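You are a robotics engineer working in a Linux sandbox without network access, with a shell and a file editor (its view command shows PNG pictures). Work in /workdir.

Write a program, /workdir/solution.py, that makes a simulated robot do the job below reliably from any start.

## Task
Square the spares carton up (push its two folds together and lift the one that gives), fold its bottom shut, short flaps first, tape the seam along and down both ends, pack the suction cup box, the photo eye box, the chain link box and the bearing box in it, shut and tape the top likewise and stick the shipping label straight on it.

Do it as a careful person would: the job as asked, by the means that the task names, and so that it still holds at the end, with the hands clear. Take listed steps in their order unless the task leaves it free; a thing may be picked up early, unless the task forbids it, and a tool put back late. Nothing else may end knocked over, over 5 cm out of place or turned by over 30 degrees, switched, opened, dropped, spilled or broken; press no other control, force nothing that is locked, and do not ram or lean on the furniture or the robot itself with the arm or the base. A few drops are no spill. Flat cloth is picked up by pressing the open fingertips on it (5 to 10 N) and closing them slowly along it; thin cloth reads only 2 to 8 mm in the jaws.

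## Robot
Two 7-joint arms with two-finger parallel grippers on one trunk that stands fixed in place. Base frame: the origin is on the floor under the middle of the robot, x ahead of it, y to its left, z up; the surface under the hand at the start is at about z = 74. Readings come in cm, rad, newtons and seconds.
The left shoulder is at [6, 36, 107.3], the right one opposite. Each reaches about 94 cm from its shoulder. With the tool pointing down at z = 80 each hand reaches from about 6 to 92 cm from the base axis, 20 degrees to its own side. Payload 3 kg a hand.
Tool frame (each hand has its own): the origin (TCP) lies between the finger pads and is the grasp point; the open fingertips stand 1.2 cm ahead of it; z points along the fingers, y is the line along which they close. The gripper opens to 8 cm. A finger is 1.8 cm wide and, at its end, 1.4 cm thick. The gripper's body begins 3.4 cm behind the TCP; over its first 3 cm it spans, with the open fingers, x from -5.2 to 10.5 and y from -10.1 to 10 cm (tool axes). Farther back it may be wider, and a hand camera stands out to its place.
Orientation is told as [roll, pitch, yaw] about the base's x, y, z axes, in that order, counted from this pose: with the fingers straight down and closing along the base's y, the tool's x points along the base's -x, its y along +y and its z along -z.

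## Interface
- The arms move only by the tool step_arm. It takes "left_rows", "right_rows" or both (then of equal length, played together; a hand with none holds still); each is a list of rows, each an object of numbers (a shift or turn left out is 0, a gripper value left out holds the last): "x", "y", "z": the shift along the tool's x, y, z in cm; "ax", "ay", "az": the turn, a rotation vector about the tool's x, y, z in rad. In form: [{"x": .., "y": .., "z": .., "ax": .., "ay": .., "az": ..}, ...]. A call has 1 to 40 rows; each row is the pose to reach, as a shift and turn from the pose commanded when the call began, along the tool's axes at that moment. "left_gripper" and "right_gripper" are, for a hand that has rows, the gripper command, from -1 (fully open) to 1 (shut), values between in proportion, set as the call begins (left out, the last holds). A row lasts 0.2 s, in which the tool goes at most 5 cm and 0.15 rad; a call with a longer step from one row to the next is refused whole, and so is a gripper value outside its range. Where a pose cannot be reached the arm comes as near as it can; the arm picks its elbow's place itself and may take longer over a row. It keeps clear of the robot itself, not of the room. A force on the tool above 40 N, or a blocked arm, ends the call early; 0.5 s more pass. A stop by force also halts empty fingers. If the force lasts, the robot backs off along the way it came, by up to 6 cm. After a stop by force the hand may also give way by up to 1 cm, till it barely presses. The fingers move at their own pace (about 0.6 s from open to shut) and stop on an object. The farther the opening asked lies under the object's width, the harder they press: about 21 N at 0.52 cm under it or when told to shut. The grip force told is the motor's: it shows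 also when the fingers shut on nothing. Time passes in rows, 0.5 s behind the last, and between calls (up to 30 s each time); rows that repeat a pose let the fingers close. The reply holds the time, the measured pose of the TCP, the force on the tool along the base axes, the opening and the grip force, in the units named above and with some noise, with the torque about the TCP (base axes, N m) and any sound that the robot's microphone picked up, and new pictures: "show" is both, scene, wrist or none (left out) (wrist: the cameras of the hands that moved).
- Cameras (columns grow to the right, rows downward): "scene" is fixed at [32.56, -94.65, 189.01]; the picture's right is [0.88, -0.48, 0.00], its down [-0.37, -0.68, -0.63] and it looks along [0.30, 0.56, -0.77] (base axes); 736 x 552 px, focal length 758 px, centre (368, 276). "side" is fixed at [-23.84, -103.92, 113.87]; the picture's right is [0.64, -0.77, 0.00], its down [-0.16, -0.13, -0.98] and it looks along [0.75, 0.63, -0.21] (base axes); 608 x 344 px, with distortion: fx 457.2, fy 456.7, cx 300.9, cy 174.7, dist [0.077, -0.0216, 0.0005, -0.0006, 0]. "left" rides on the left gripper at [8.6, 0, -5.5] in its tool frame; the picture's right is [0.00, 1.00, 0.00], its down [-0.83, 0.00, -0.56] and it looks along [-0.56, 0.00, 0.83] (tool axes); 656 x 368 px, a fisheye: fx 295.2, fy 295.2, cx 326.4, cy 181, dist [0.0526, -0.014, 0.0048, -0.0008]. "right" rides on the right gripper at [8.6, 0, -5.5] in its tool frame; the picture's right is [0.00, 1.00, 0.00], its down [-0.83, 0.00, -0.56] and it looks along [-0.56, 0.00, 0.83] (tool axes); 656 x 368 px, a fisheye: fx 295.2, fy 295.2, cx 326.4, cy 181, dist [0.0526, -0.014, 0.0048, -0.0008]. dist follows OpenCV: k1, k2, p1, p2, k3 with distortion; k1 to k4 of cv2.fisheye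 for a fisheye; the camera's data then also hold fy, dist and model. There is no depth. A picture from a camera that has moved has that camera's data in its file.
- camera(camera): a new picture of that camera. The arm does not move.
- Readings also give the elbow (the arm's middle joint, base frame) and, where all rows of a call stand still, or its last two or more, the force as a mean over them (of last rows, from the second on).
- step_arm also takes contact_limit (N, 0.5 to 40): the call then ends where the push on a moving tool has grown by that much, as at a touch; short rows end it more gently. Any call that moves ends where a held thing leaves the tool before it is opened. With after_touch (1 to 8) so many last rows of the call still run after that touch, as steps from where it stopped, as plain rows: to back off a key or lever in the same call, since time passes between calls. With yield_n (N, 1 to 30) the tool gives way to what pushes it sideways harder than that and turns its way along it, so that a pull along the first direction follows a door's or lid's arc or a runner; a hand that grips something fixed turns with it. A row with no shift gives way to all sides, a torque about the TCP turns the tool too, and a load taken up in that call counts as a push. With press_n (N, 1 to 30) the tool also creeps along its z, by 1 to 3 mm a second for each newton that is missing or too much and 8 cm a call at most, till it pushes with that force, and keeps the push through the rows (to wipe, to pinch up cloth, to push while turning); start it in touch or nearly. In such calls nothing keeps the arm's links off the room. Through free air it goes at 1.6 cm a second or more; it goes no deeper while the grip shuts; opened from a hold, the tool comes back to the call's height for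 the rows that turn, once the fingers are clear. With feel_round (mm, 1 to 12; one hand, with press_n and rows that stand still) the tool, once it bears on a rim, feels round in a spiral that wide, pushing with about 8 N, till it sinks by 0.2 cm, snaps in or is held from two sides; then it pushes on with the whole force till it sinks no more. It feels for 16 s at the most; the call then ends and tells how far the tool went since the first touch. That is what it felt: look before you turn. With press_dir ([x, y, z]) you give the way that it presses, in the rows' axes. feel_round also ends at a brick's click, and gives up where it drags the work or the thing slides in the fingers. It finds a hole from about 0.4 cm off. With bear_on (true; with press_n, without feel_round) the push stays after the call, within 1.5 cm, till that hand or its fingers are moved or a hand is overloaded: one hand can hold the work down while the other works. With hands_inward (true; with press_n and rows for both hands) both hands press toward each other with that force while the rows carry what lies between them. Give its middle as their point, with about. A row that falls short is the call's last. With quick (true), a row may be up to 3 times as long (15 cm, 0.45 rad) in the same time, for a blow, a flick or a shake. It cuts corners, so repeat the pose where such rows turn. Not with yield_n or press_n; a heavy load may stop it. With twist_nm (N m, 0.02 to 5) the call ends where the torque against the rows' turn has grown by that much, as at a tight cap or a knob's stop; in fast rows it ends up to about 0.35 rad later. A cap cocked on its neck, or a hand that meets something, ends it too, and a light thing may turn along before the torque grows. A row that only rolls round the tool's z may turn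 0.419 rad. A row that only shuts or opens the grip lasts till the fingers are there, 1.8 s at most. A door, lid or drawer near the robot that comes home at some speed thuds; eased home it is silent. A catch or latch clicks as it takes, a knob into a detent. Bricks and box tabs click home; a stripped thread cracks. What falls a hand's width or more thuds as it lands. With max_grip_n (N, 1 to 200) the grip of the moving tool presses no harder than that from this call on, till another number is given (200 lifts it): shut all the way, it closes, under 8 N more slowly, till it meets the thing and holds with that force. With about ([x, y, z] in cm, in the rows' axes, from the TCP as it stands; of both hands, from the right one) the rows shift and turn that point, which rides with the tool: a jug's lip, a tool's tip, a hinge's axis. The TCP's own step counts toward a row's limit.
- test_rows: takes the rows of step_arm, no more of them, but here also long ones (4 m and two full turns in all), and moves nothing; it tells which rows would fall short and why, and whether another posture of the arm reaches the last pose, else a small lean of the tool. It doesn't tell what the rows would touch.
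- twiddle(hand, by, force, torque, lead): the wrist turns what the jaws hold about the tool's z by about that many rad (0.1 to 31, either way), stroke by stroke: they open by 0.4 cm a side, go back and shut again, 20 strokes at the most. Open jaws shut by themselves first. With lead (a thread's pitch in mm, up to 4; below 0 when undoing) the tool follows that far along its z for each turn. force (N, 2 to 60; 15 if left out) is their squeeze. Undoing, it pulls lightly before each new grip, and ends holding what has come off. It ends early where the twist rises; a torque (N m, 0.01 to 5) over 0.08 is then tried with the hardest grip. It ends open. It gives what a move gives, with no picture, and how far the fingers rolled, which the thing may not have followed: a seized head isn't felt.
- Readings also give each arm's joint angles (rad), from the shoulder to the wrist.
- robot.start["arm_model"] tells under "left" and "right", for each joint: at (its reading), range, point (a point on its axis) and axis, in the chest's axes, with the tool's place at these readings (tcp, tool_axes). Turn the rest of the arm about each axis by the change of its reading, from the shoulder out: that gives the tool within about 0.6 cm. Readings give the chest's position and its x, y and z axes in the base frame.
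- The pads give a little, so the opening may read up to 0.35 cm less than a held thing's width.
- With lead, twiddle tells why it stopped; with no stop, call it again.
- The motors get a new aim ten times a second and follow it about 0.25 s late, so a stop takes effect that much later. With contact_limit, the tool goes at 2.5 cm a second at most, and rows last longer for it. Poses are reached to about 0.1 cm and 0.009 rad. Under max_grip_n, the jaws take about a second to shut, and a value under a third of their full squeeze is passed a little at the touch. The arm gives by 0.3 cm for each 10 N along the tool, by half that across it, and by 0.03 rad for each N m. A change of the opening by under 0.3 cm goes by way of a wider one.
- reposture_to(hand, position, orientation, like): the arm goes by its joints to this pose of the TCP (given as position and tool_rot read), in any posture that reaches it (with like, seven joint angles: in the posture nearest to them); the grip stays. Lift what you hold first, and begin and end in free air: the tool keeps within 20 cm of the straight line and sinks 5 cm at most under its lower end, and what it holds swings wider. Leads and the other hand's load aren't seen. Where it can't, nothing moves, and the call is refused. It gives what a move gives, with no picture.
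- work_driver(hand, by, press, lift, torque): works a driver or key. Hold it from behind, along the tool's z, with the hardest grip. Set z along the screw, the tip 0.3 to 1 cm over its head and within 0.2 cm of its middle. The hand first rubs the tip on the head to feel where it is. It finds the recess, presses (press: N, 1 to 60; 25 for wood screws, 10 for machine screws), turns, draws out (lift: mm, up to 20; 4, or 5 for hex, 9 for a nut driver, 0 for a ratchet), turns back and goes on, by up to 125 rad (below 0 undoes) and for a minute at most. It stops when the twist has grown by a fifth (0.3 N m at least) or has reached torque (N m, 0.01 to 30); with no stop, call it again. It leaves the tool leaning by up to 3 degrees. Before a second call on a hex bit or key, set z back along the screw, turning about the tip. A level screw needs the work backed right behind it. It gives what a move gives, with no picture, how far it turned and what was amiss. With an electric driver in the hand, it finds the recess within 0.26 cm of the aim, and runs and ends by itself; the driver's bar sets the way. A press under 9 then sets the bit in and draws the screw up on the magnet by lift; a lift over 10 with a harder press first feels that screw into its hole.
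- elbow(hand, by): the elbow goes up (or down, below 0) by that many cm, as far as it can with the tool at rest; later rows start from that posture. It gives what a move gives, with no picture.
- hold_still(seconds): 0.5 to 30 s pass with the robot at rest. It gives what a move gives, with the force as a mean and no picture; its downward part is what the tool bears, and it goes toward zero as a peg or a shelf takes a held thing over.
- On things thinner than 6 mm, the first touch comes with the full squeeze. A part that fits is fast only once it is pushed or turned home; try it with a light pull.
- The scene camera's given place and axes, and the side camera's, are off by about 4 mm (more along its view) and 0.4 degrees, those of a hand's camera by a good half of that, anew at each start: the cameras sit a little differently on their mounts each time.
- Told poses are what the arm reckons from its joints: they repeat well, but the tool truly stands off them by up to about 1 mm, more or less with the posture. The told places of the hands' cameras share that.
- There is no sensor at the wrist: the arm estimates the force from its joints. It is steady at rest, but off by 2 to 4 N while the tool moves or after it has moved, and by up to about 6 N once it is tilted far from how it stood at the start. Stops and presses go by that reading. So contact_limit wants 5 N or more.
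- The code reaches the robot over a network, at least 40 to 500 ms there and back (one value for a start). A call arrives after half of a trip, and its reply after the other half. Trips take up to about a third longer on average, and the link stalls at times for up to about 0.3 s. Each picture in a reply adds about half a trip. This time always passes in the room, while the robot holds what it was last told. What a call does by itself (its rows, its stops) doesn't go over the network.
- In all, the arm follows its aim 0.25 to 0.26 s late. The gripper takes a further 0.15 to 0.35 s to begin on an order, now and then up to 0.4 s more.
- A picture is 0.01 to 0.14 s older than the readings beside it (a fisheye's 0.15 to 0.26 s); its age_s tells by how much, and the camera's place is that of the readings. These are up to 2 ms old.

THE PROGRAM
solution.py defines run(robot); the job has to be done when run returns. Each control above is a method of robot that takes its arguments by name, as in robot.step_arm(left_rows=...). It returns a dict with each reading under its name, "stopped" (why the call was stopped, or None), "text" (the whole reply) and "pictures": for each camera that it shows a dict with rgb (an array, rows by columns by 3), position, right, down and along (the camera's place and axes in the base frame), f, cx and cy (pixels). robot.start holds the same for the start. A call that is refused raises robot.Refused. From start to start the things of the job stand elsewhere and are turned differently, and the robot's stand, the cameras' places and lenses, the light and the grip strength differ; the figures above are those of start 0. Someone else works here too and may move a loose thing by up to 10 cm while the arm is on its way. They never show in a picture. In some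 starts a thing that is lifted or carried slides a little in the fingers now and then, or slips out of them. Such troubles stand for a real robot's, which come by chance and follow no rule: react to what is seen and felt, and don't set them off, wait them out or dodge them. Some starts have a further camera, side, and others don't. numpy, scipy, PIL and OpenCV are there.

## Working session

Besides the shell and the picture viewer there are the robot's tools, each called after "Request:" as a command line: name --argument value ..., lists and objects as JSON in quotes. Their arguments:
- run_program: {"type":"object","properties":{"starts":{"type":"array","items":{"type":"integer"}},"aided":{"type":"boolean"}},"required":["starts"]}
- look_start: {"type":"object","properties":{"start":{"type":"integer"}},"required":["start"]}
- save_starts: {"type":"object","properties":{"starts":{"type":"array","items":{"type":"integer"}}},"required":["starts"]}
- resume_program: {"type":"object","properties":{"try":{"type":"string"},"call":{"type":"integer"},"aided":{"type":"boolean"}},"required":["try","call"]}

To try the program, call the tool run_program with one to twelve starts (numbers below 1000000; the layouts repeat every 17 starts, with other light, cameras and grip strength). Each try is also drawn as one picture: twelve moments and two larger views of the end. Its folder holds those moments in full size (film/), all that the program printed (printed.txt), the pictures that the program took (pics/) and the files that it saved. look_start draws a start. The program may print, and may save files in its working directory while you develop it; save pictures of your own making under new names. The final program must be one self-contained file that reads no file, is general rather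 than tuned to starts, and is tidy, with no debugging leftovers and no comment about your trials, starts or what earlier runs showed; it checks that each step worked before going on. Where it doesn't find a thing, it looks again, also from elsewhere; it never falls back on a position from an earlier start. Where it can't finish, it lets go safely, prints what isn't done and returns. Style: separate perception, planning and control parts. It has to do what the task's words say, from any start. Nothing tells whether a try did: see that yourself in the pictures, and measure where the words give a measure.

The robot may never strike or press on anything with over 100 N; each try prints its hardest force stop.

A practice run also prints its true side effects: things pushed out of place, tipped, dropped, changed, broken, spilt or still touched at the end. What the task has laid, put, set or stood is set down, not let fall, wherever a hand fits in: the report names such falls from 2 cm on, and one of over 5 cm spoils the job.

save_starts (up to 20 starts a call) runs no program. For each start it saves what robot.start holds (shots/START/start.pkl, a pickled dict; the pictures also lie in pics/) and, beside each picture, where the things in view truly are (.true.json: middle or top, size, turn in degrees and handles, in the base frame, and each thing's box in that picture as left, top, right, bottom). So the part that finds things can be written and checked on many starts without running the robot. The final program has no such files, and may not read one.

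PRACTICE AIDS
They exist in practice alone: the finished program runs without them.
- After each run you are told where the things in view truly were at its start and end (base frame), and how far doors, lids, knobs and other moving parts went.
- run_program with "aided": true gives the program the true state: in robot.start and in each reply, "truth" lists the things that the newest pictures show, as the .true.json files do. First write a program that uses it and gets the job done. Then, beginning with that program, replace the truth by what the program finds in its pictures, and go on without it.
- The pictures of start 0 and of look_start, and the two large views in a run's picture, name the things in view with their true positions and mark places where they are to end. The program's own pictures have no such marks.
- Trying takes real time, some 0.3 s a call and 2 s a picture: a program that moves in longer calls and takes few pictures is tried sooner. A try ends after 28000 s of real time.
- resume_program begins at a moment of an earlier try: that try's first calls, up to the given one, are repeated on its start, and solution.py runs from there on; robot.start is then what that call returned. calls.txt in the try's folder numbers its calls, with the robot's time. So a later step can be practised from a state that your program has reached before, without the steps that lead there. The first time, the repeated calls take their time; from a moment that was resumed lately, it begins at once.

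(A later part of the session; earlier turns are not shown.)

```bash
cd /workdir; ls; wc -l src/*
```

```text
dev
pics
runs
shots
solution.py
src
start0
    27 src/0_head.py
   158 src/1_geometry.py
   267 src/2_things.py
   128 src/3_arm.py
   102 src/4_camera.py
   109 src/5a_fitting.py
   175 src/5b_finding.py
   452 src/6_routines.py
   409 src/7_places.py
   168 src/8_control.py
   470 src/9_job.py
     4 src/mk.sh
  2469 total
```

```bash
cd /workdir; cat src/0_head.py src/1_geometry.py src/2_things.py
```

```text
"""Erects, packs, tapes and labels the spares carton.

Parts: geometry, models of the things, model of the arms, perception, planning,
control, and the job itself. Lengths are in cm, forces in N, joint angles in rad
and all other angles in degrees.
"""
import itertools
from contextlib import contextmanager, suppress
from copy import copy
from dataclasses import dataclass, field, replace
from functools import cache, cached_property, lru_cache, partial
from typing import NamedTuple

import cv2
import numpy as np
from scipy.ndimage import map_coordinates
from scipy.optimize import least_squares
from scipy.sparse.csgraph import dijkstra
from scipy.spatial import cKDTree
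from scipy.spatial.transform import Rotation

LEFT, RIGHT = HANDS = ("left", "right")
OTHER = {LEFT: RIGHT, RIGHT: LEFT}


class Trouble(Exception):
    """A step did not come out as it should."""


# ==================================================================== geometry

UP = np.array([0.0, 0.0, 1.0])


def sin(angle):
    return np.sin(np.radians(angle))


def cos(angle):
    return np.cos(np.radians(angle))


def rx(angle):
    c, s = cos(angle), sin(angle)
    return np.array([[1, 0, 0], [0, c, -s], [0, s, c]])


def ry(angle):
    c, s = cos(angle), sin(angle)
    return np.array([[c, 0, s], [0, 1, 0], [-s, 0, c]])


def rz(angle):
    c, s = cos(angle), sin(angle)
    return np.array([[c, -s, 0], [s, c, 0], [0, 0, 1]])


def norm(vectors):
    return np.linalg.norm(vectors, axis=-1)


def unit(vectors):
    return vectors / (norm(vectors)[..., None] + 1e-12)


def mix(start, end, share):
    return start + (end - start) * share


def wrapped(angle, period=360):
    return (angle + period / 2) % period - period / 2


def shares(count):
    """Equal shares of a way, without its start."""
    count = max(1, int(np.ceil(count)))
    return np.arange(1, count + 1) / count


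class Pose(NamedTuple):
    p: np.ndarray
    R: np.ndarray

    def __matmul__(self, other):
        return Pose(self.p + self.R @ other.p, self.R @ other.R)

    def inverse(self):
        return Pose(-self.p @ self.R, self.R.T)

    def to_base(self, points):
        return self.p + np.asarray(points) @ self.R.T

    def to_local(self, points):
        return (np.asarray(points) - self.p) @ self.R

    def moved(self, x=0.0, y=0.0, yaw=0.0):
        """Shifted along the base's axes and turned about its own upright."""
        return Pose(self.p + (x, y, 0), rz(yaw) @ self.R)

    def raised(self, height):
        return Pose(self.p + height * UP, self.R)

    def toward(self, other, share):
        turn = Rotation.from_matrix(self.R.T @ other.R).as_rotvec()
        return Pose(mix(self.p, other.p, share), self.R @ Rotation.from_rotvec(turn * share).as_matrix())

    def distance(self, other):
        return norm(other.p - self.p)

    def angle(self, other):
        return np.degrees(np.arccos(np.clip((np.sum(self.R * other.R) - 1) / 2, -1, 1)))

    @property
    def yaw(self):
        return np.degrees(np.arctan2(-self.R[0, 1], self.R[1, 1]))

    @property
    def heading(self):
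        """Azimuth of its x."""
        return np.degrees(np.arctan2(self.R[1, 0], self.R[0, 0]))


def at(x=0.0, y=0.0, z=0.0, axes=None):
    return Pose(np.array([x, y, z], float), np.eye(3) if axes is None else axes)


class Block(NamedTuple):
    """A cuboid: the pose of its middle and its half sizes."""
    pose: Pose
    half: tuple

    def distances(self, points):
        """Distance of each point from the surface, below zero inside."""
        beyond = np.abs(self.pose.to_local(points)) - self.half
        return norm(np.maximum(beyond, 0)) + np.minimum(beyond.max(-1), 0)

    def crossed(self, eye, points):
        """Whether the lines from the eye to the points pass through the inside."""
        start, inner = self.pose.to_local(eye), np.subtract(self.half, 0.015)
        rays = self.pose.to_local(points) - start + 1e-9
        lows, highs = (-inner - start) / rays, (inner - start) / rays
        return np.minimum(lows, highs).max(-1).clip(min=0) < np.maximum(lows, highs).min(-1).clip(max=1)

    def edges(self):
        return self.pose.to_base(cuboid_edges(tuple(self.half)))

    def balls(self, spacing=2.5):
        """The surface as a cloud of balls (x, y, z, radius) without size."""
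        axes = [np.linspace(-1, 1, 2 + int(2 * half / spacing)) for half in self.half]
        grid = np.array(list(itertools.product(*axes)))
        points = self.pose.to_base(grid[np.abs(grid).max(1) == 1] * self.half)
        return np.c_[points, np.zeros(len(points))]


def pieces_of(line):
    """A line through some points as its pieces, each a start and an end."""
    return np.stack([line[:-1], line[1:]], 1)


@cache
def cuboid_edges(half):
    corners = {tuple(corner * (np.array(half) > 0.1)) for corner in np.array(list(itertools.product((-1, 1), repeat=3))) * half}
    pairs = [pair for pair in np.array(list(itertools.combinations(sorted(corners), 2))) if (pair[0] != pair[1]).sum() == 1]
    return np.vstack([pieces_of(np.linspace(start, end, 1 + round(norm(end - start) / 1.1))) for start, end in pairs])


def circle(middle, radius):
    angles = np.linspace(0, 360, max(13, round(7 * radius)))
    return pieces_of(middle + radius * np.c_[cos(angles), sin(angles), 0 * angles])


def ball_row(start, end, radius, count):
    return np.c_[np.linspace(start, end, count), np.full(count, radius)]


def balls_of(blocks):
    return np.vstack([block.balls() for block in blocks])


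def placed(balls, pose):
    return np.c_[pose.to_base(balls[:, :3]), balls[:, 3]]


def clearance(balls, blocks):
    return min(((block.distances(balls[:, :3]) - balls[:, 3]).min() for block in blocks), default=np.inf)


# ======================================================== models of the things

BENCH_Z = 74.0

BOARD = 0.17                # half the thickness of the board
HALF_LENGTH, HALF_WIDTH = 11.0, 7.5
FLAP, HALF_TAPE = 7.5, 2.4
LONG_CREASE, SHORT_CREASE = 5.07, 4.65
LID = LONG_CREASE + BOARD   # shut top or bottom, from the carton's middle
FLOOR = BOARD - LONG_CREASE
END = HALF_LENGTH + 2 * BOARD
BACK_FLAP, LEFT_FLAP, FRONT_FLAP, RIGHT_FLAP = range(4)
OPEN, SHUT = (0.0,) * 4, (90.0,) * 4


class Paint(NamedTuple):
    """Ranges of hue, of saturation and of brightness as a share of a picture's usual one."""
    hue: tuple = (-180, 360)
    saturation: tuple = (-1, 2)
    brightness: tuple = (0.1, 99)


BLUE, YELLOW = Paint((200, 250), (0.3, 2)), Paint((36, 62), (0.52, 2))
GREEN, RED = Paint((85, 175), (0.2, 2)), Paint((-18, 14), (0.33, 2))
TAPE, CARD = Paint((20, 38), (0.57, 2)), Paint((20, 48), (0.2, 0.56), (1.2, 99))
WHITE, BLACK = Paint(saturation=(-1, 0.13), brightness=(1.3, 99)), Paint(saturation=(-1, 0.3), brightness=(-1, 1.15))


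@dataclass(frozen=True)
class Thing:
    pose: Pose

    def moved(self, x=0.0, y=0.0, yaw=0.0, up=0.0):
        return replace(self, pose=self.pose.moved(x, y, yaw).raised(up))

    def slid(self, pivot, x=0.0, y=0.0, turn=0.0):
        """Shifted along a pivot's x and y and turned about its z."""
        return replace(self, pose=pivot @ at(x, y, 0, rz(turn)) @ pivot.inverse() @ self.pose)

    def blocks(self):
        """The room that it takes."""
        raise NotImplementedError

    def solids(self):
        """What cannot be seen through."""
        return self.blocks()

    def outline(self):
        """Pieces of the edges that show in a picture."""
        return np.vstack([block.edges() for block in self.blocks()])

    def paintwork(self):
        """Points of the surface, by their paint."""
        return {}


@dataclass(frozen=True)
class Carton(Thing):
    """Its x runs across the seam, y along it and z toward the flaps that are worked on."""
    skew: float = 90.0      # angle between the walls
    flaps: tuple = OPEN
    under: float = 0.0      # angle of the four flaps at the other end

    @staticmethod
    def lying(x, y, yaw, skew=2.0):
        return Carton(at(x, y, BENCH_Z + 2 * BOARD + HALF_WIDTH * sin(skew), rz(yaw) @ ry(-90)), skew)

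    @staticmethod
    def on_flaps(x, y, yaw, **state):
        return Carton(at(x, y, BENCH_Z + LONG_CREASE + FLAP, rz(yaw)), **state)

    @staticmethod
    def on_bottom(x, y, yaw, **state):
        return Carton(at(x, y, BENCH_Z + LID, rz(yaw)), under=90.0, **state)

    @property
    def lies(self):
        return self.pose.R[2, 2] < 0.5

    def with_flap(self, which, angle):
        return replace(self, flaps=tuple(angle if i == which else old for i, old in enumerate(self.flaps)))

    def with_skew(self, skew):
        skew = np.clip(skew, 2, 150)
        return replace(self, skew=skew).moved(up=self.lies * HALF_WIDTH * (sin(skew) - sin(self.skew)))

    def toward(self, other, share):
        return replace(self, pose=self.pose.toward(other.pose, share), skew=mix(self.skew, other.skew, share))

    def wall(self, which):
        """Middle of a wall, x outward."""
        if which in (BACK_FLAP, FRONT_FLAP):
            local = at(BOARD + HALF_WIDTH * sin(self.skew), -HALF_WIDTH * cos(self.skew))
        else:
            local = at(0, HALF_LENGTH, 0, rz(self.skew)) @ at(BOARD)
        return self.pose @ at(axes=rz(180 * (which // 2))) @ local

    def flap(self, which, angle=None):
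        """Middle of a flap's crease, x out of its outer face and z toward its edge."""
        angle = self.flaps[which] if angle is None else angle
        return self.wall(which) @ at(0, 0, SHORT_CREASE if which % 2 else LONG_CREASE, ry(-angle))

    def blocks(self):
        blocks = []
        for which, angle in enumerate(self.flaps):
            wall = self.wall(which)
            half, crease = (HALF_WIDTH, SHORT_CREASE) if which % 2 else (HALF_LENGTH, LONG_CREASE)
            blocks.append(Block(wall, (BOARD, half, crease)))
            for end, fold in ((1, angle), (-1, self.under)):
                flap = wall @ at(0, 0, end * crease, ry(-end * fold)) @ at(0, 0, end * FLAP / 2)
                blocks.append(Block(flap, (BOARD, half - 0.1, FLAP / 2)))
        return blocks

    def tape_lines(self, aside):
        """Points beside the middle of the tape: on the right end, along the seam and on the left end."""
        lines = (((-END, LID - 3.6), (-END, LID - 1), 4), ((-10.4, LID), (10.4, LID), 20), ((END, LID - 1), (END, LID - 3.6), 4))
        return [self.pose.to_base(np.linspace((aside, *start), (aside, *end), count)) for start, end, count in lines]

    def outline(self):
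        """Flaps stay shut only under tape."""
        tape = [pieces_of(line) for aside in (-HALF_TAPE, HALF_TAPE) if self.flaps == SHUT for line in self.tape_lines(aside)]
        return np.vstack([super().outline(), *tape])


@dataclass(frozen=True)
class Box(Thing):
    size: tuple
    paint: Paint

    def blocks(self):
        return [Block(self.pose, np.array(self.size) / 2)]

    def frame(self, inset):
        length, width, height = np.array(self.size) / 2
        return Block(self.pose @ at(z=height), (length - inset, width - inset, 0)).edges()

    def outline(self):
        """The largest face bears a pale panel."""
        return np.vstack([super().outline()] + [self.frame(0.45)] * (self.size[2] == min(self.size)))

    def paintwork(self):
        sides = [self.frame(0).mean(1) - share * self.size[2] * self.pose.R[:, 2] for share in (0.2, 0.8)]
        return {self.paint: np.vstack([self.frame(0.2).mean(1), *sides])}

    def turned_like(self, other):
        """The same box, told by those of its axes that are nearest to another's."""
        quarters = int(round((other.pose.yaw - self.pose.yaw) / 90))
        length, width, height = self.size
        return replace(self.moved(yaw=90 * quarters), size=(width, length, height) if quarters % 2 else self.size)


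class Spare(NamedTuple):
    name: str
    size: tuple
    paint: Paint


SPARES = SUCTION_CUPS, PHOTO_EYE, CHAIN_LINKS, BEARINGS = (
    Spare("suction cup box", (8.5, 4.8, 3.6), BLUE),
    Spare("photo eye box", (9.0, 4.4, 3.0), YELLOW),
    Spare("chain link box", (7.0, 4.5, 2.6), GREEN),
    Spare("bearing box", (5.2, 5.0, 3.4), RED),
)


@dataclass(frozen=True)
class Gun(Thing):
    """Its x runs from the handle to the head and z along the roll's axis."""
    HEIGHT, GRIP_WIDTH = 2.9, 2.3
    HANDLE = Block(at(-8.8, -1.75), (6.45, 1.0, 1.4))
    ROLL, ROLL_RADIUS, HUB_RADIUS = np.array([3.6, 0.87, 0.0]), 5.4, 3.75
    ROLLER, ROLLER_RADIUS = np.array([14.15, -5.05, 0.0]), 1.2
    BUTT = np.array([-13.3, -1.75, 0.0])
    STRAND = np.linspace((8.6, -2.0, 0), (13.0, -5.7, 0), 6)

    @property
    def hub_up(self):
        return self.pose.R[2, 2] > 0

    def parts(self, *parts):
        return [Block(self.pose @ part.pose, part.half) for part in (self.HANDLE, *parts)]

    def blocks(self):
        return self.parts(Block(at(*self.ROLL), (5.0, 5.0, 2.7)), Block(at(11.5, -3.7), (3.8, 2.5, 2.7)))

    def solids(self):
        return self.parts(Block(at(*self.ROLLER), (0.85, 0.85, HALF_TAPE)),
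                          *(Block(at(*self.ROLL, rz(turn)), (4.85, 2.0, HALF_TAPE)) for turn in range(0, 180, 45)))

    def outline(self):
        tape = np.vstack([circle(self.ROLL, self.ROLL_RADIUS), circle(self.ROLLER, self.ROLLER_RADIUS), pieces_of(self.STRAND)])
        side = HALF_TAPE * UP
        return self.pose.to_base(np.vstack([tape + side, tape - side, circle(self.ROLL + side, self.HUB_RADIUS), self.HANDLE.edges()]))

    def paintwork(self):
        def rings(*rings):
            return np.vstack([circle(self.ROLL + height * UP, radius)[:, 0] for radius, height in rings])

        red = np.vstack([self.HANDLE.balls(1.1)[::3, :3], rings((2.8, HALF_TAPE))])
        tape = rings((4.5, HALF_TAPE), (self.ROLL_RADIUS, 1.0), (self.ROLL_RADIUS, -1.0))
        return {RED: self.pose.to_base(red), TAPE: self.pose.to_base(tape)}


@dataclass(frozen=True)
class Label(Thing):
    """Its x runs from the end that stands out of the feeder to the other."""
    HALF = (5.7, 3.8, 0.02)

    def blocks(self):
        return [Block(self.pose, self.HALF)]

    def paintwork(self):
        return {WHITE: Block(self.pose @ at(z=0.03), (5.2, 3.3, 0)).edges().mean(1)}


@dataclass(frozen=True)
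class Feeder(Thing):
    """Told by the pose of the label that it offers."""
    HEIGHT = 7.5

    def blocks(self):
        return [Block(self.pose @ at(3.0, 0, -3.85), (5.4, 5.9, 3.65)), *Label(self.pose).blocks()]

    def paintwork(self):
        beside = np.vstack([np.linspace((-1.5, y, 0), (7.5, y, 0), 10) for y in (-4.9, 4.9)])
        return {**Label(self.pose).paintwork(), BLACK: self.pose.to_base(beside)}


class Bench(NamedTuple):
    front: float
    left: float

    def block(self):
        return Block(at(self.front + 50, self.left - 100, BENCH_Z - 5), (50, 100, 5))

    def grid(self, height):
        x, y = np.mgrid[self.front:self.front + 50:0.5, self.left - 140:self.left:0.5]
        return np.dstack([x, y, np.full(x.shape, BENCH_Z + height)])


@dataclass
class World:
    """Where the things were seen last."""
    bench: Bench
    carton: Carton = None
    gun: Gun = None
    feeder: Feeder = None
    boxes: dict = field(default_factory=dict)       # on the bench, by Spare
    packed: dict = field(default_factory=dict)      # in the carton's frame, by Spare

    def things(self, without=()):
        things = [self.carton, self.gun, self.feeder, *self.boxes.values()]
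        return [thing for thing in things if not any(thing is other for other in (None, *without))]

    def blocks(self, without=()):
        return [block for thing in self.things(without) for block in thing.blocks()]

    def solids(self, without=()):
        return [block for thing in self.things(without) for block in thing.solids()]

    def outline(self):
        return np.vstack([thing.outline() for thing in self.things()])

    def obstacles(self, without=()):
        return [self.bench.block()] + self.blocks(without)
```

```bash
cd /workdir; cat src/3_arm.py src/4_camera.py src/5a_fitting.py
```

```text
# =========================================================== model of the arms

SHOULDER = np.array([6.0, -36.0, 107.3])    # of the right arm; the left is its mirror image
MIRROR = {LEFT: np.diag([1.0, -1.0, 1.0]), RIGHT: np.eye(3)}
UPPER_ARM, ELBOW_CRANK, FOREARM, WRIST_CRANK, HAND_LENGTH = 31.6, 8.25, 38.4, 8.8, 20.7
JOINT_MIN = np.array([-2.862, -1.728, -2.862, 0.467, -2.862, -0.576, -3.648])
JOINT_MAX = np.array([2.862, 1.728, 2.862, 3.037, 2.862, 3.124, 2.077])

WIDE_OPEN = 8.0
FINGER = 1.4                # thickness
TIP = 1.2                   # fingertips, ahead of the TCP
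TIP_SIDE = 0.9              # half a finger's width
CAMERA = at(8.6, 0, -5.5, np.array([[0, -0.828, -0.561], [1, 0, 0], [0, -0.561, 0.828]]))
PALM = np.vstack([
    *(ball_row((x, -9.6, z), (x, 9.6, z), 0.8, 11) for x in (-1.3, 1.3) for z in (-4.1, -7.1, -10.1)),
    ball_row((-3.6, 0, -5.9), (-3.6, 0, -6.5), 2.0, 2),
    ball_row((3, 0, -10), (8, 0, -8), 1.0, 3),
    *(ball_row((x, -0.75, z), (x, 0.75, z), 0.6, 2) for x in (8.2, 10.7) for z in (-5.3, -7.8)),
    ball_row((0, -5.5, -13), (0, 5.5, -13), 3.6, 5),
    ball_row((0, 0, -16), (0, 0, -24), 5.3, 3),
])


def hanging(azimuth, lean=0.0):
    """Axes of a tool that points down, its camera toward azimuth and its fingers leaning that way."""
    return rz(azimuth) @ ry(-lean) @ rx(180)


def drawn_in(hand, pose, by):
    """The pose brought level toward the hand's shoulder."""
    return Pose(pose.p + by * unit((MIRROR[hand] @ SHOULDER - pose.p) * (1, 1, 0)), pose.R)


def hand_balls(gap):
    side = (gap + FINGER) / 2
    return np.vstack([PALM, *(ball_row((x, y, 0.55), (x, y, -2.8), 0.72, 4) for x in (-0.3, 0.3) for y in (-side, side))])


def forward(hand, joints):
    """Pose of the TCP and a cloud of balls for the links."""
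    angles = np.degrees(joints)
    axes = rz(angles[0]) @ ry(angles[1]) @ rz(angles[2])
    upper = SHOULDER + UPPER_ARM * axes[:, 2]
    elbow = upper + ELBOW_CRANK * axes[:, 0]
    axes = axes @ ry(angles[3])
    fore = elbow - ELBOW_CRANK * axes[:, 0]
    wrist = fore + FOREARM * axes[:, 2]
    axes = axes @ rz(angles[4]) @ ry(angles[5])
    tcp = wrist - WRIST_CRANK * axes[:, 0] + HAND_LENGTH * axes[:, 2]
    links = np.vstack([ball_row(SHOULDER, upper, 7.0, 4), ball_row(elbow, wrist, 6.8, 8)])
    mirror = MIRROR[hand]
    return Pose(mirror @ tcp, mirror @ axes @ rz(angles[6]) @ mirror), placed(links, at(axes=mirror))


def postures(hand, pose, samples=120):
    """All joint angles that reach a pose, for evenly spread angles of the last joint."""
    mirror = MIRROR[hand]
    x, y, z = (mirror @ pose.R @ mirror).T
    q7 = np.linspace(JOINT_MIN[6], JOINT_MAX[6], samples)[:, None]
    crank = np.cos(q7) * x - np.sin(q7) * y
    wrist = mirror @ pose.p - HAND_LENGTH * z + WRIST_CRANK * crank - SHOULDER
    upper, fore = np.hypot(UPPER_ARM, ELBOW_CRANK), np.hypot(FOREARM, ELBOW_CRANK)

    def dot(a, b):
        return (a * b).sum(-1, keepdims=True)

    found = []
    with np.errstate(invalid="ignore"):
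        q4 = JOINT_MIN[3] + np.arccos((dot(wrist, wrist) - upper ** 2 - fore ** 2) / (2 * upper * fore))
        across = ELBOW_CRANK * (np.cos(q4) - 1) - UPPER_ARM * np.sin(q4)
        along = ELBOW_CRANK * np.sin(q4) + UPPER_ARM * np.cos(q4) + FOREARM
        ahead, aside = dot(wrist, z), -dot(wrist, crank)
        for branch in (1, -1):
            q6 = np.arctan2(aside, ahead) + branch * np.arccos(along / np.hypot(ahead, aside))
            q6 = (q6 + 1.8) % (2 * np.pi) - 1.8
            z5, x5 = np.cos(q6) * z - np.sin(q6) * crank, np.sin(q6) * z + np.cos(q6) * crank
            x4 = (wrist - along * z5) / across
            q5 = np.arctan2(dot(x5, np.cross(z5, x4)), dot(x5, x4))
            z3, x3 = np.cos(q4) * z5 - np.sin(q4) * x4, np.sin(q4) * z5 + np.cos(q4) * x4
            for side in (1, -1):
                q1, q2 = np.arctan2(side * z3[:, 1:2], side * z3[:, :1]), side * np.arccos(z3[:, 2:])
                y2 = np.hstack([-np.sin(q1), np.cos(q1), 0 * q1])
                x2 = np.hstack([np.cos(q1) * np.cos(q2), np.sin(q1) * np.cos(q2), -np.sin(q2)])
                found.append(np.hstack([q1, q2, np.arctan2(dot(x3, y2), dot(x3, x2)), q4, q5, q6, q7]))
        found = np.vstack(found)
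        return found[joint_room(found) > 0.02]


def joint_room(joints):
    return np.minimum(joints - JOINT_MIN, JOINT_MAX - joints).min(-1)


def ease(joints):
    """High for a posture well inside the joints' ranges with the elbow up."""
    q1, q2, q3 = joints[..., 0], joints[..., 1], joints[..., 2]
    inward = np.maximum(np.sin(q1) * np.sin(q2) - 0.4, 0)
    return np.minimum(joint_room(joints), 0.6) - 0.12 * np.abs(q3) - 0.02 * np.abs(q1) - 0.4 * inward


def reach(hand, pose):
    """How far inside their ranges the joints can be at a pose."""
    return joint_room(postures(hand, pose)).max(initial=-1.0)


def nearest_posture(hand, pose, joints):
    options = postures(hand, pose, 300)
    return options[norm(options - joints).argmin()] if len(options) else None


def best_posture(hand, path):
    """The posture at the start of a path from which the arm follows it most easily, and its ease."""
    starts = postures(hand, path[0])
    starts = starts[np.argsort(-ease(starts))[:60]]
    joints, worst = starts, ease(starts)
    for pose in (start.toward(end, share) for start, end in zip(path, path[1:])
                 for share in shares(max(start.distance(end) / 8, start.angle(end) / 12))):
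        options = postures(hand, pose, 300)
        if not len(options) or not len(joints):
            return None, -np.inf
        steps = norm(joints[:, None] - options)
        joints = options[(steps ** 2 + np.maximum(0.45 - joint_room(options), 0) ** 2).argmin(1)]
        worst = np.where(steps.min(1) > 0.9, -np.inf, np.minimum(worst, ease(joints)))
    if not len(starts) or worst.max() == -np.inf:
        return None, -np.inf
    best = (worst + 0.2 * ease(starts)).argmax()
    return starts[best], worst[best]


# ======================================================== perception: pictures

DIRECTIONS = 12


def edge_filter(angle):
    rows, columns = np.mgrid[-6:7, -6:7]
    across, along = columns * cos(angle) + rows * sin(angle), rows * cos(angle) - columns * sin(angle)
    kernel = across * np.exp(-across ** 2 / 1.6 - along ** 2 / 16)
    return 2 * kernel / np.abs(kernel).sum()


class Picture:
    """A hand camera's fisheye picture; the camera's x points right, its y down and its z ahead."""

    def __init__(self, data, hand, mounting, gap, other_arm):
        self.hand, self.rgb, self.gap, self.other_arm = hand, np.asarray(data["rgb"], np.uint8), gap, other_arm
        axes = np.column_stack([data["right"], data["down"], data["along"]])
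        self.told = Pose(np.array(data["position"], float), Rotation.from_matrix(axes).as_matrix())
        self.pose = self.told @ mounting
        self.focal, self.centre = np.array([data["f"], data["fy"]]), np.array([data["cx"], data["cy"]])
        self.bend = [*data["dist"][::-1], 1.0]

    def pixels(self, points):
        local = self.pose.to_local(points)
        off_axis = np.arctan2(norm(local[..., :2]), local[..., 2]).clip(max=1.45)[..., None]
        return self.centre + self.focal * unit(local[..., :2]) * off_axis * np.polyval(self.bend, off_axis ** 2)

    def local_rays(self, pixels):
        flat = (pixels - self.centre) / self.focal
        off_axis = bent = norm(flat)[..., None]
        for _ in range(8):
            off_axis = bent / np.polyval(self.bend, off_axis ** 2)
        return np.concatenate([unit(flat) * np.sin(off_axis), np.cos(off_axis)], -1)

    def on_level(self, pixels, height):
        rays = self.local_rays(pixels) @ self.pose.R.T
        return self.pose.p + rays * ((height - self.pose.p[2]) / np.minimum(rays[..., 2:], -0.02))

    def frames(self, pixels):
        """Whether pixels lie inside the lens's circle and beside the hand's own fingers."""
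        flat = (pixels - self.centre) / self.focal
        past_finger, down = np.abs(flat[..., 0]) - 0.044 * self.gap, flat[..., 1]
        on_hand = (down > 0.5) | (down > 0.23) & (past_finger > -0.03) & (past_finger < 0.9 * down)
        return (norm(flat) < 1.09) & ~on_hand & ((pixels > 3) & (pixels < np.subtract(self.rgb.shape[1::-1], 4))).all(-1)

    def shows(self, points, blocks):
        """Whether points are in the picture and not behind one of the blocks or the other arm."""
        seen, eye = self.frames(self.pixels(points)), self.pose.p
        for block in blocks:
            seen[seen] = ~block.crossed(eye, points[seen])
        rays, balls = points[seen] - eye, self.other_arm[:, :3] - eye
        along = np.clip(unit(rays) @ balls.T, 0, None)
        near = norm(balls) ** 2 - along ** 2 < self.other_arm[:, 3].clip(1.2, 5.0) ** 2
        seen[seen] = ~(near & (along < norm(rays)[:, None])).any(1)
        return seen

    def read(self, layers, points, which=0):
        """The values of a layer of this picture at some points, and whether these are in its frame."""
        pixels = self.pixels(points)
        framed = self.frames(pixels)
        columns, rows = np.moveaxis(pixels.round().astype(int), -1, 0) * framed
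        return layers[which, rows, columns] / 100, framed

    @lru_cache(maxsize=16)
    def tint(self, paint):
        """From 0 to 100, how well each pixel fits a paint."""
        hue, saturation, value = cv2.split(cv2.cvtColor(cv2.GaussianBlur(self.rgb.astype(np.float32), (0, 0), 0.8), cv2.COLOR_RGB2HSV))
        tint = 100
        for level, (low, high), blur in zip((wrapped(hue - 100) + 100, saturation, value / np.median(value[:260, 100:-100])), paint, (6, 0.08, 0.15)):
            tint = tint * np.clip(0.5 + np.minimum(level - low, high - level) / blur, 0, 1)
        return tint[None].astype(np.uint8)

    @cached_property
    def edges(self):
        """For each direction, from 0 to 100 how clearly an edge runs through each pixel."""
        detail = np.log(self.rgb.astype(np.float32) + 16)
        detail -= cv2.GaussianBlur(detail, (0, 0), 5)
        angles = np.arange(DIRECTIONS) * 180 / DIRECTIONS
        steps = np.array([np.sqrt((cv2.filter2D(detail, -1, edge_filter(angle)) ** 2).mean(-1)) for angle in angles])
        faint = 0.025 + 2.5 * np.median(steps[:, 40:240:3, 100:-100:3])
        rows, columns = np.indices(self.rgb.shape[:2], np.float32)
        clear = np.maximum(steps - np.roll(steps, DIRECTIONS // 2, 0), 0) * (steps > 0.7 * steps.max(0))
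        for step, kept, angle in zip(steps, clear, angles):
            x, y = float(cos(angle)), float(sin(angle))
            for side in (-1, 1):
                kept *= step >= cv2.remap(step, columns + side * x, rows + side * y, cv2.INTER_LINEAR)
        return (100 * clear ** 3 / (clear ** 3 + faint ** 3)).astype(np.uint8)

    def remounted(self, mounting):
        other = copy(self)
        other.pose, other.edges = self.told @ mounting, self.edges
        return other

    @lru_cache(maxsize=24)
    def nearness(self, slack):
        """Like edges, but within so many pixels, and less what is found all around anyway."""
        disc = cv2.getStructuringElement(cv2.MORPH_ELLIPSE, (2 * slack + 1,) * 2)
        wide = [cv2.GaussianBlur(cv2.dilate(edges, disc), (0, 0), slack / 2) for edges in self.edges]
        return np.array([near - 0.7 * cv2.blur(near, (25 + 4 * slack,) * 2) for near in wide], np.int8)


# ================================== perception: fitting a thing's model to edges

class Sighting(NamedTuple):
    """Those pieces of an outline that a picture should show."""
    picture: Picture
    which: np.ndarray
    points: np.ndarray
    pixels: np.ndarray
    normals: np.ndarray
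    directions: np.ndarray

    def nearness(self, slack, shifts=np.zeros(3)):
        """How well each piece, shifted so, is met by an edge within that many cm."""
        picture = self.picture
        size = slack * picture.focal[0] / np.median(norm(self.points - picture.pose.p))
        layers = picture.nearness(2 ** max(0, round(np.log2(size))))
        near, framed = picture.read(layers, self.points + shifts[..., None, :], self.directions)
        return (near - 0.1) * framed

    def pull(self, reach):
        """The pixels on the edges near the pieces, and their weights."""
        offsets = np.linspace(-2.5, 2.5, 41) * reach
        columns, rows = (self.pixels[:, None] + offsets[:, None] * self.normals[:, None]).transpose(2, 0, 1)
        edges = map_coordinates(self.picture.edges, np.broadcast_arrays(self.directions[:, None], rows, columns), float, order=1) / 100
        weights = edges * np.exp(-(offsets / reach) ** 2 / 2) + 1e-6
        return self.pixels + self.normals * (weights ** 2 @ offsets / (weights ** 2).sum(1))[:, None], np.sqrt(weights.max(1))


def sightings(pictures, pieces, solids):
    points, found = pieces.mean(1), []
    for picture in pictures:
        starts, ends = picture.pixels(pieces).transpose(1, 0, 2)
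        pixels, normals = picture.pixels(points), unit(ends - starts)[:, ::-1] * (1, -1)
        directions = np.round(np.arctan2(normals[:, 1], normals[:, 0]) / np.pi * DIRECTIONS).astype(int) % DIRECTIONS
        which = np.flatnonzero(picture.shows(points, solids) & (norm(ends - starts) > 1.5))
        if len(which):
            found.append(Sighting(picture, which, points[which], pixels[which], normals[which], directions[which]))
    return found


def outline_in(pictures, thing, around):
    return sightings(pictures, thing.outline(), [*thing.solids(), *around])


def paint_in(pictures, paintwork, solids, shifts=np.zeros((1, 3))):
    """For each shift, how well those points of some paintwork that should show have their paint."""
    found = [np.zeros((len(shifts), 0))]
    for picture, (paint, points) in itertools.product(pictures, paintwork.items()):
        tint, framed = picture.read(picture.tint(paint), points[picture.shows(points, solids)] + shifts[:, None])
        found.append(np.where(framed, tint, np.nan))
    return np.hstack(found)


class Agreement(NamedTuple):
    total: float
    edges: float    # means, from 0 to 1
    paint: float


def agreement(pictures, thing, around=(), slack=0.25):
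    """How well the pictures show a thing; pieces of its outline that fall together share one vote."""
    votes, weights = [np.zeros(8)], [np.ones(8)]
    for seen in outline_in(pictures, thing, around):
        spots = cKDTree(np.c_[seen.pixels, 4 * cos(seen.directions * 360 / DIRECTIONS), 4 * sin(seen.directions * 360 / DIRECTIONS)])
        votes.append(seen.nearness(slack))
        weights.append(1 / spots.query_ball_point(spots.data, 4.5, return_length=True))
    votes, weights = np.concatenate(votes), np.concatenate(weights)
    tints = paint_in(pictures, thing.paintwork(), [*thing.solids(), *around])
    return Agreement(votes @ weights + (tints - 0.3).sum(), votes @ weights / weights.sum(), tints.sum() / (tints.size + 4))


def searched(pictures, thing, span, turn, step, around=(), pivot=None):
    """The thing shifted and turned, in steps, to where it agrees best with the pictures."""
    pivot = pivot or at(*thing.pose.p)
    line = np.arange(-round(span / step), round(span / step) + 1) * step
    shifts = np.array([(x, y, 0) for x in line for y in line if np.hypot(x, y) <= span + step / 2])
    radius = norm(pivot.to_local(thing.outline().mean(1))[:, :2]).mean()
    best, best_score = thing, -np.inf
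    for angle in np.linspace(-turn, turn, 1 + 2 * int(np.ceil(np.radians(turn) * radius / step))):
        turned, moves = thing.slid(pivot, turn=angle), shifts @ pivot.R.T
        scores = np.nansum(paint_in(pictures, turned.paintwork(), [*turned.solids(), *around], moves) - 0.3, 1) - 0.01 * norm(shifts)
        scores += sum(seen.nearness(0.6 * step, moves).sum(1) for seen in outline_in(pictures, turned, around))
        if scores.max() > best_score:
            best, best_score = thing.slid(pivot, *shifts[scores.argmax(), :2], angle), scores.max()
    return best


def best_change(scene, spreads, around=(), reaches=(4, 3, 2, 1.5, 1.2, 1.2)):
    """The change, of about these sizes, with which scene(change) gives pictures and a thing that agree."""
    change = np.zeros(len(spreads))
    for reach in reaches:
        pictures, thing = scene(change)
        pulls = [(pictures.index(seen.picture), seen, *seen.pull(reach)) for seen in outline_in(pictures, thing, around)]

        def misses(change):
            pictures, thing = scene(change)
            points = thing.outline().mean(1)
            return np.concatenate([change / spreads] + [
                weights * ((pictures[number].pixels(points[seen.which]) - goals) * seen.normals).sum(1)
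                for number, seen, goals, weights in pulls])

        change = least_squares(misses, change, x_scale=spreads, loss="soft_l1", max_nfev=3).x
    return change


def refined(pictures, vary, spreads, around=()):
    return vary(*best_change(lambda change: (pictures, vary(*change)), spreads, around))
```

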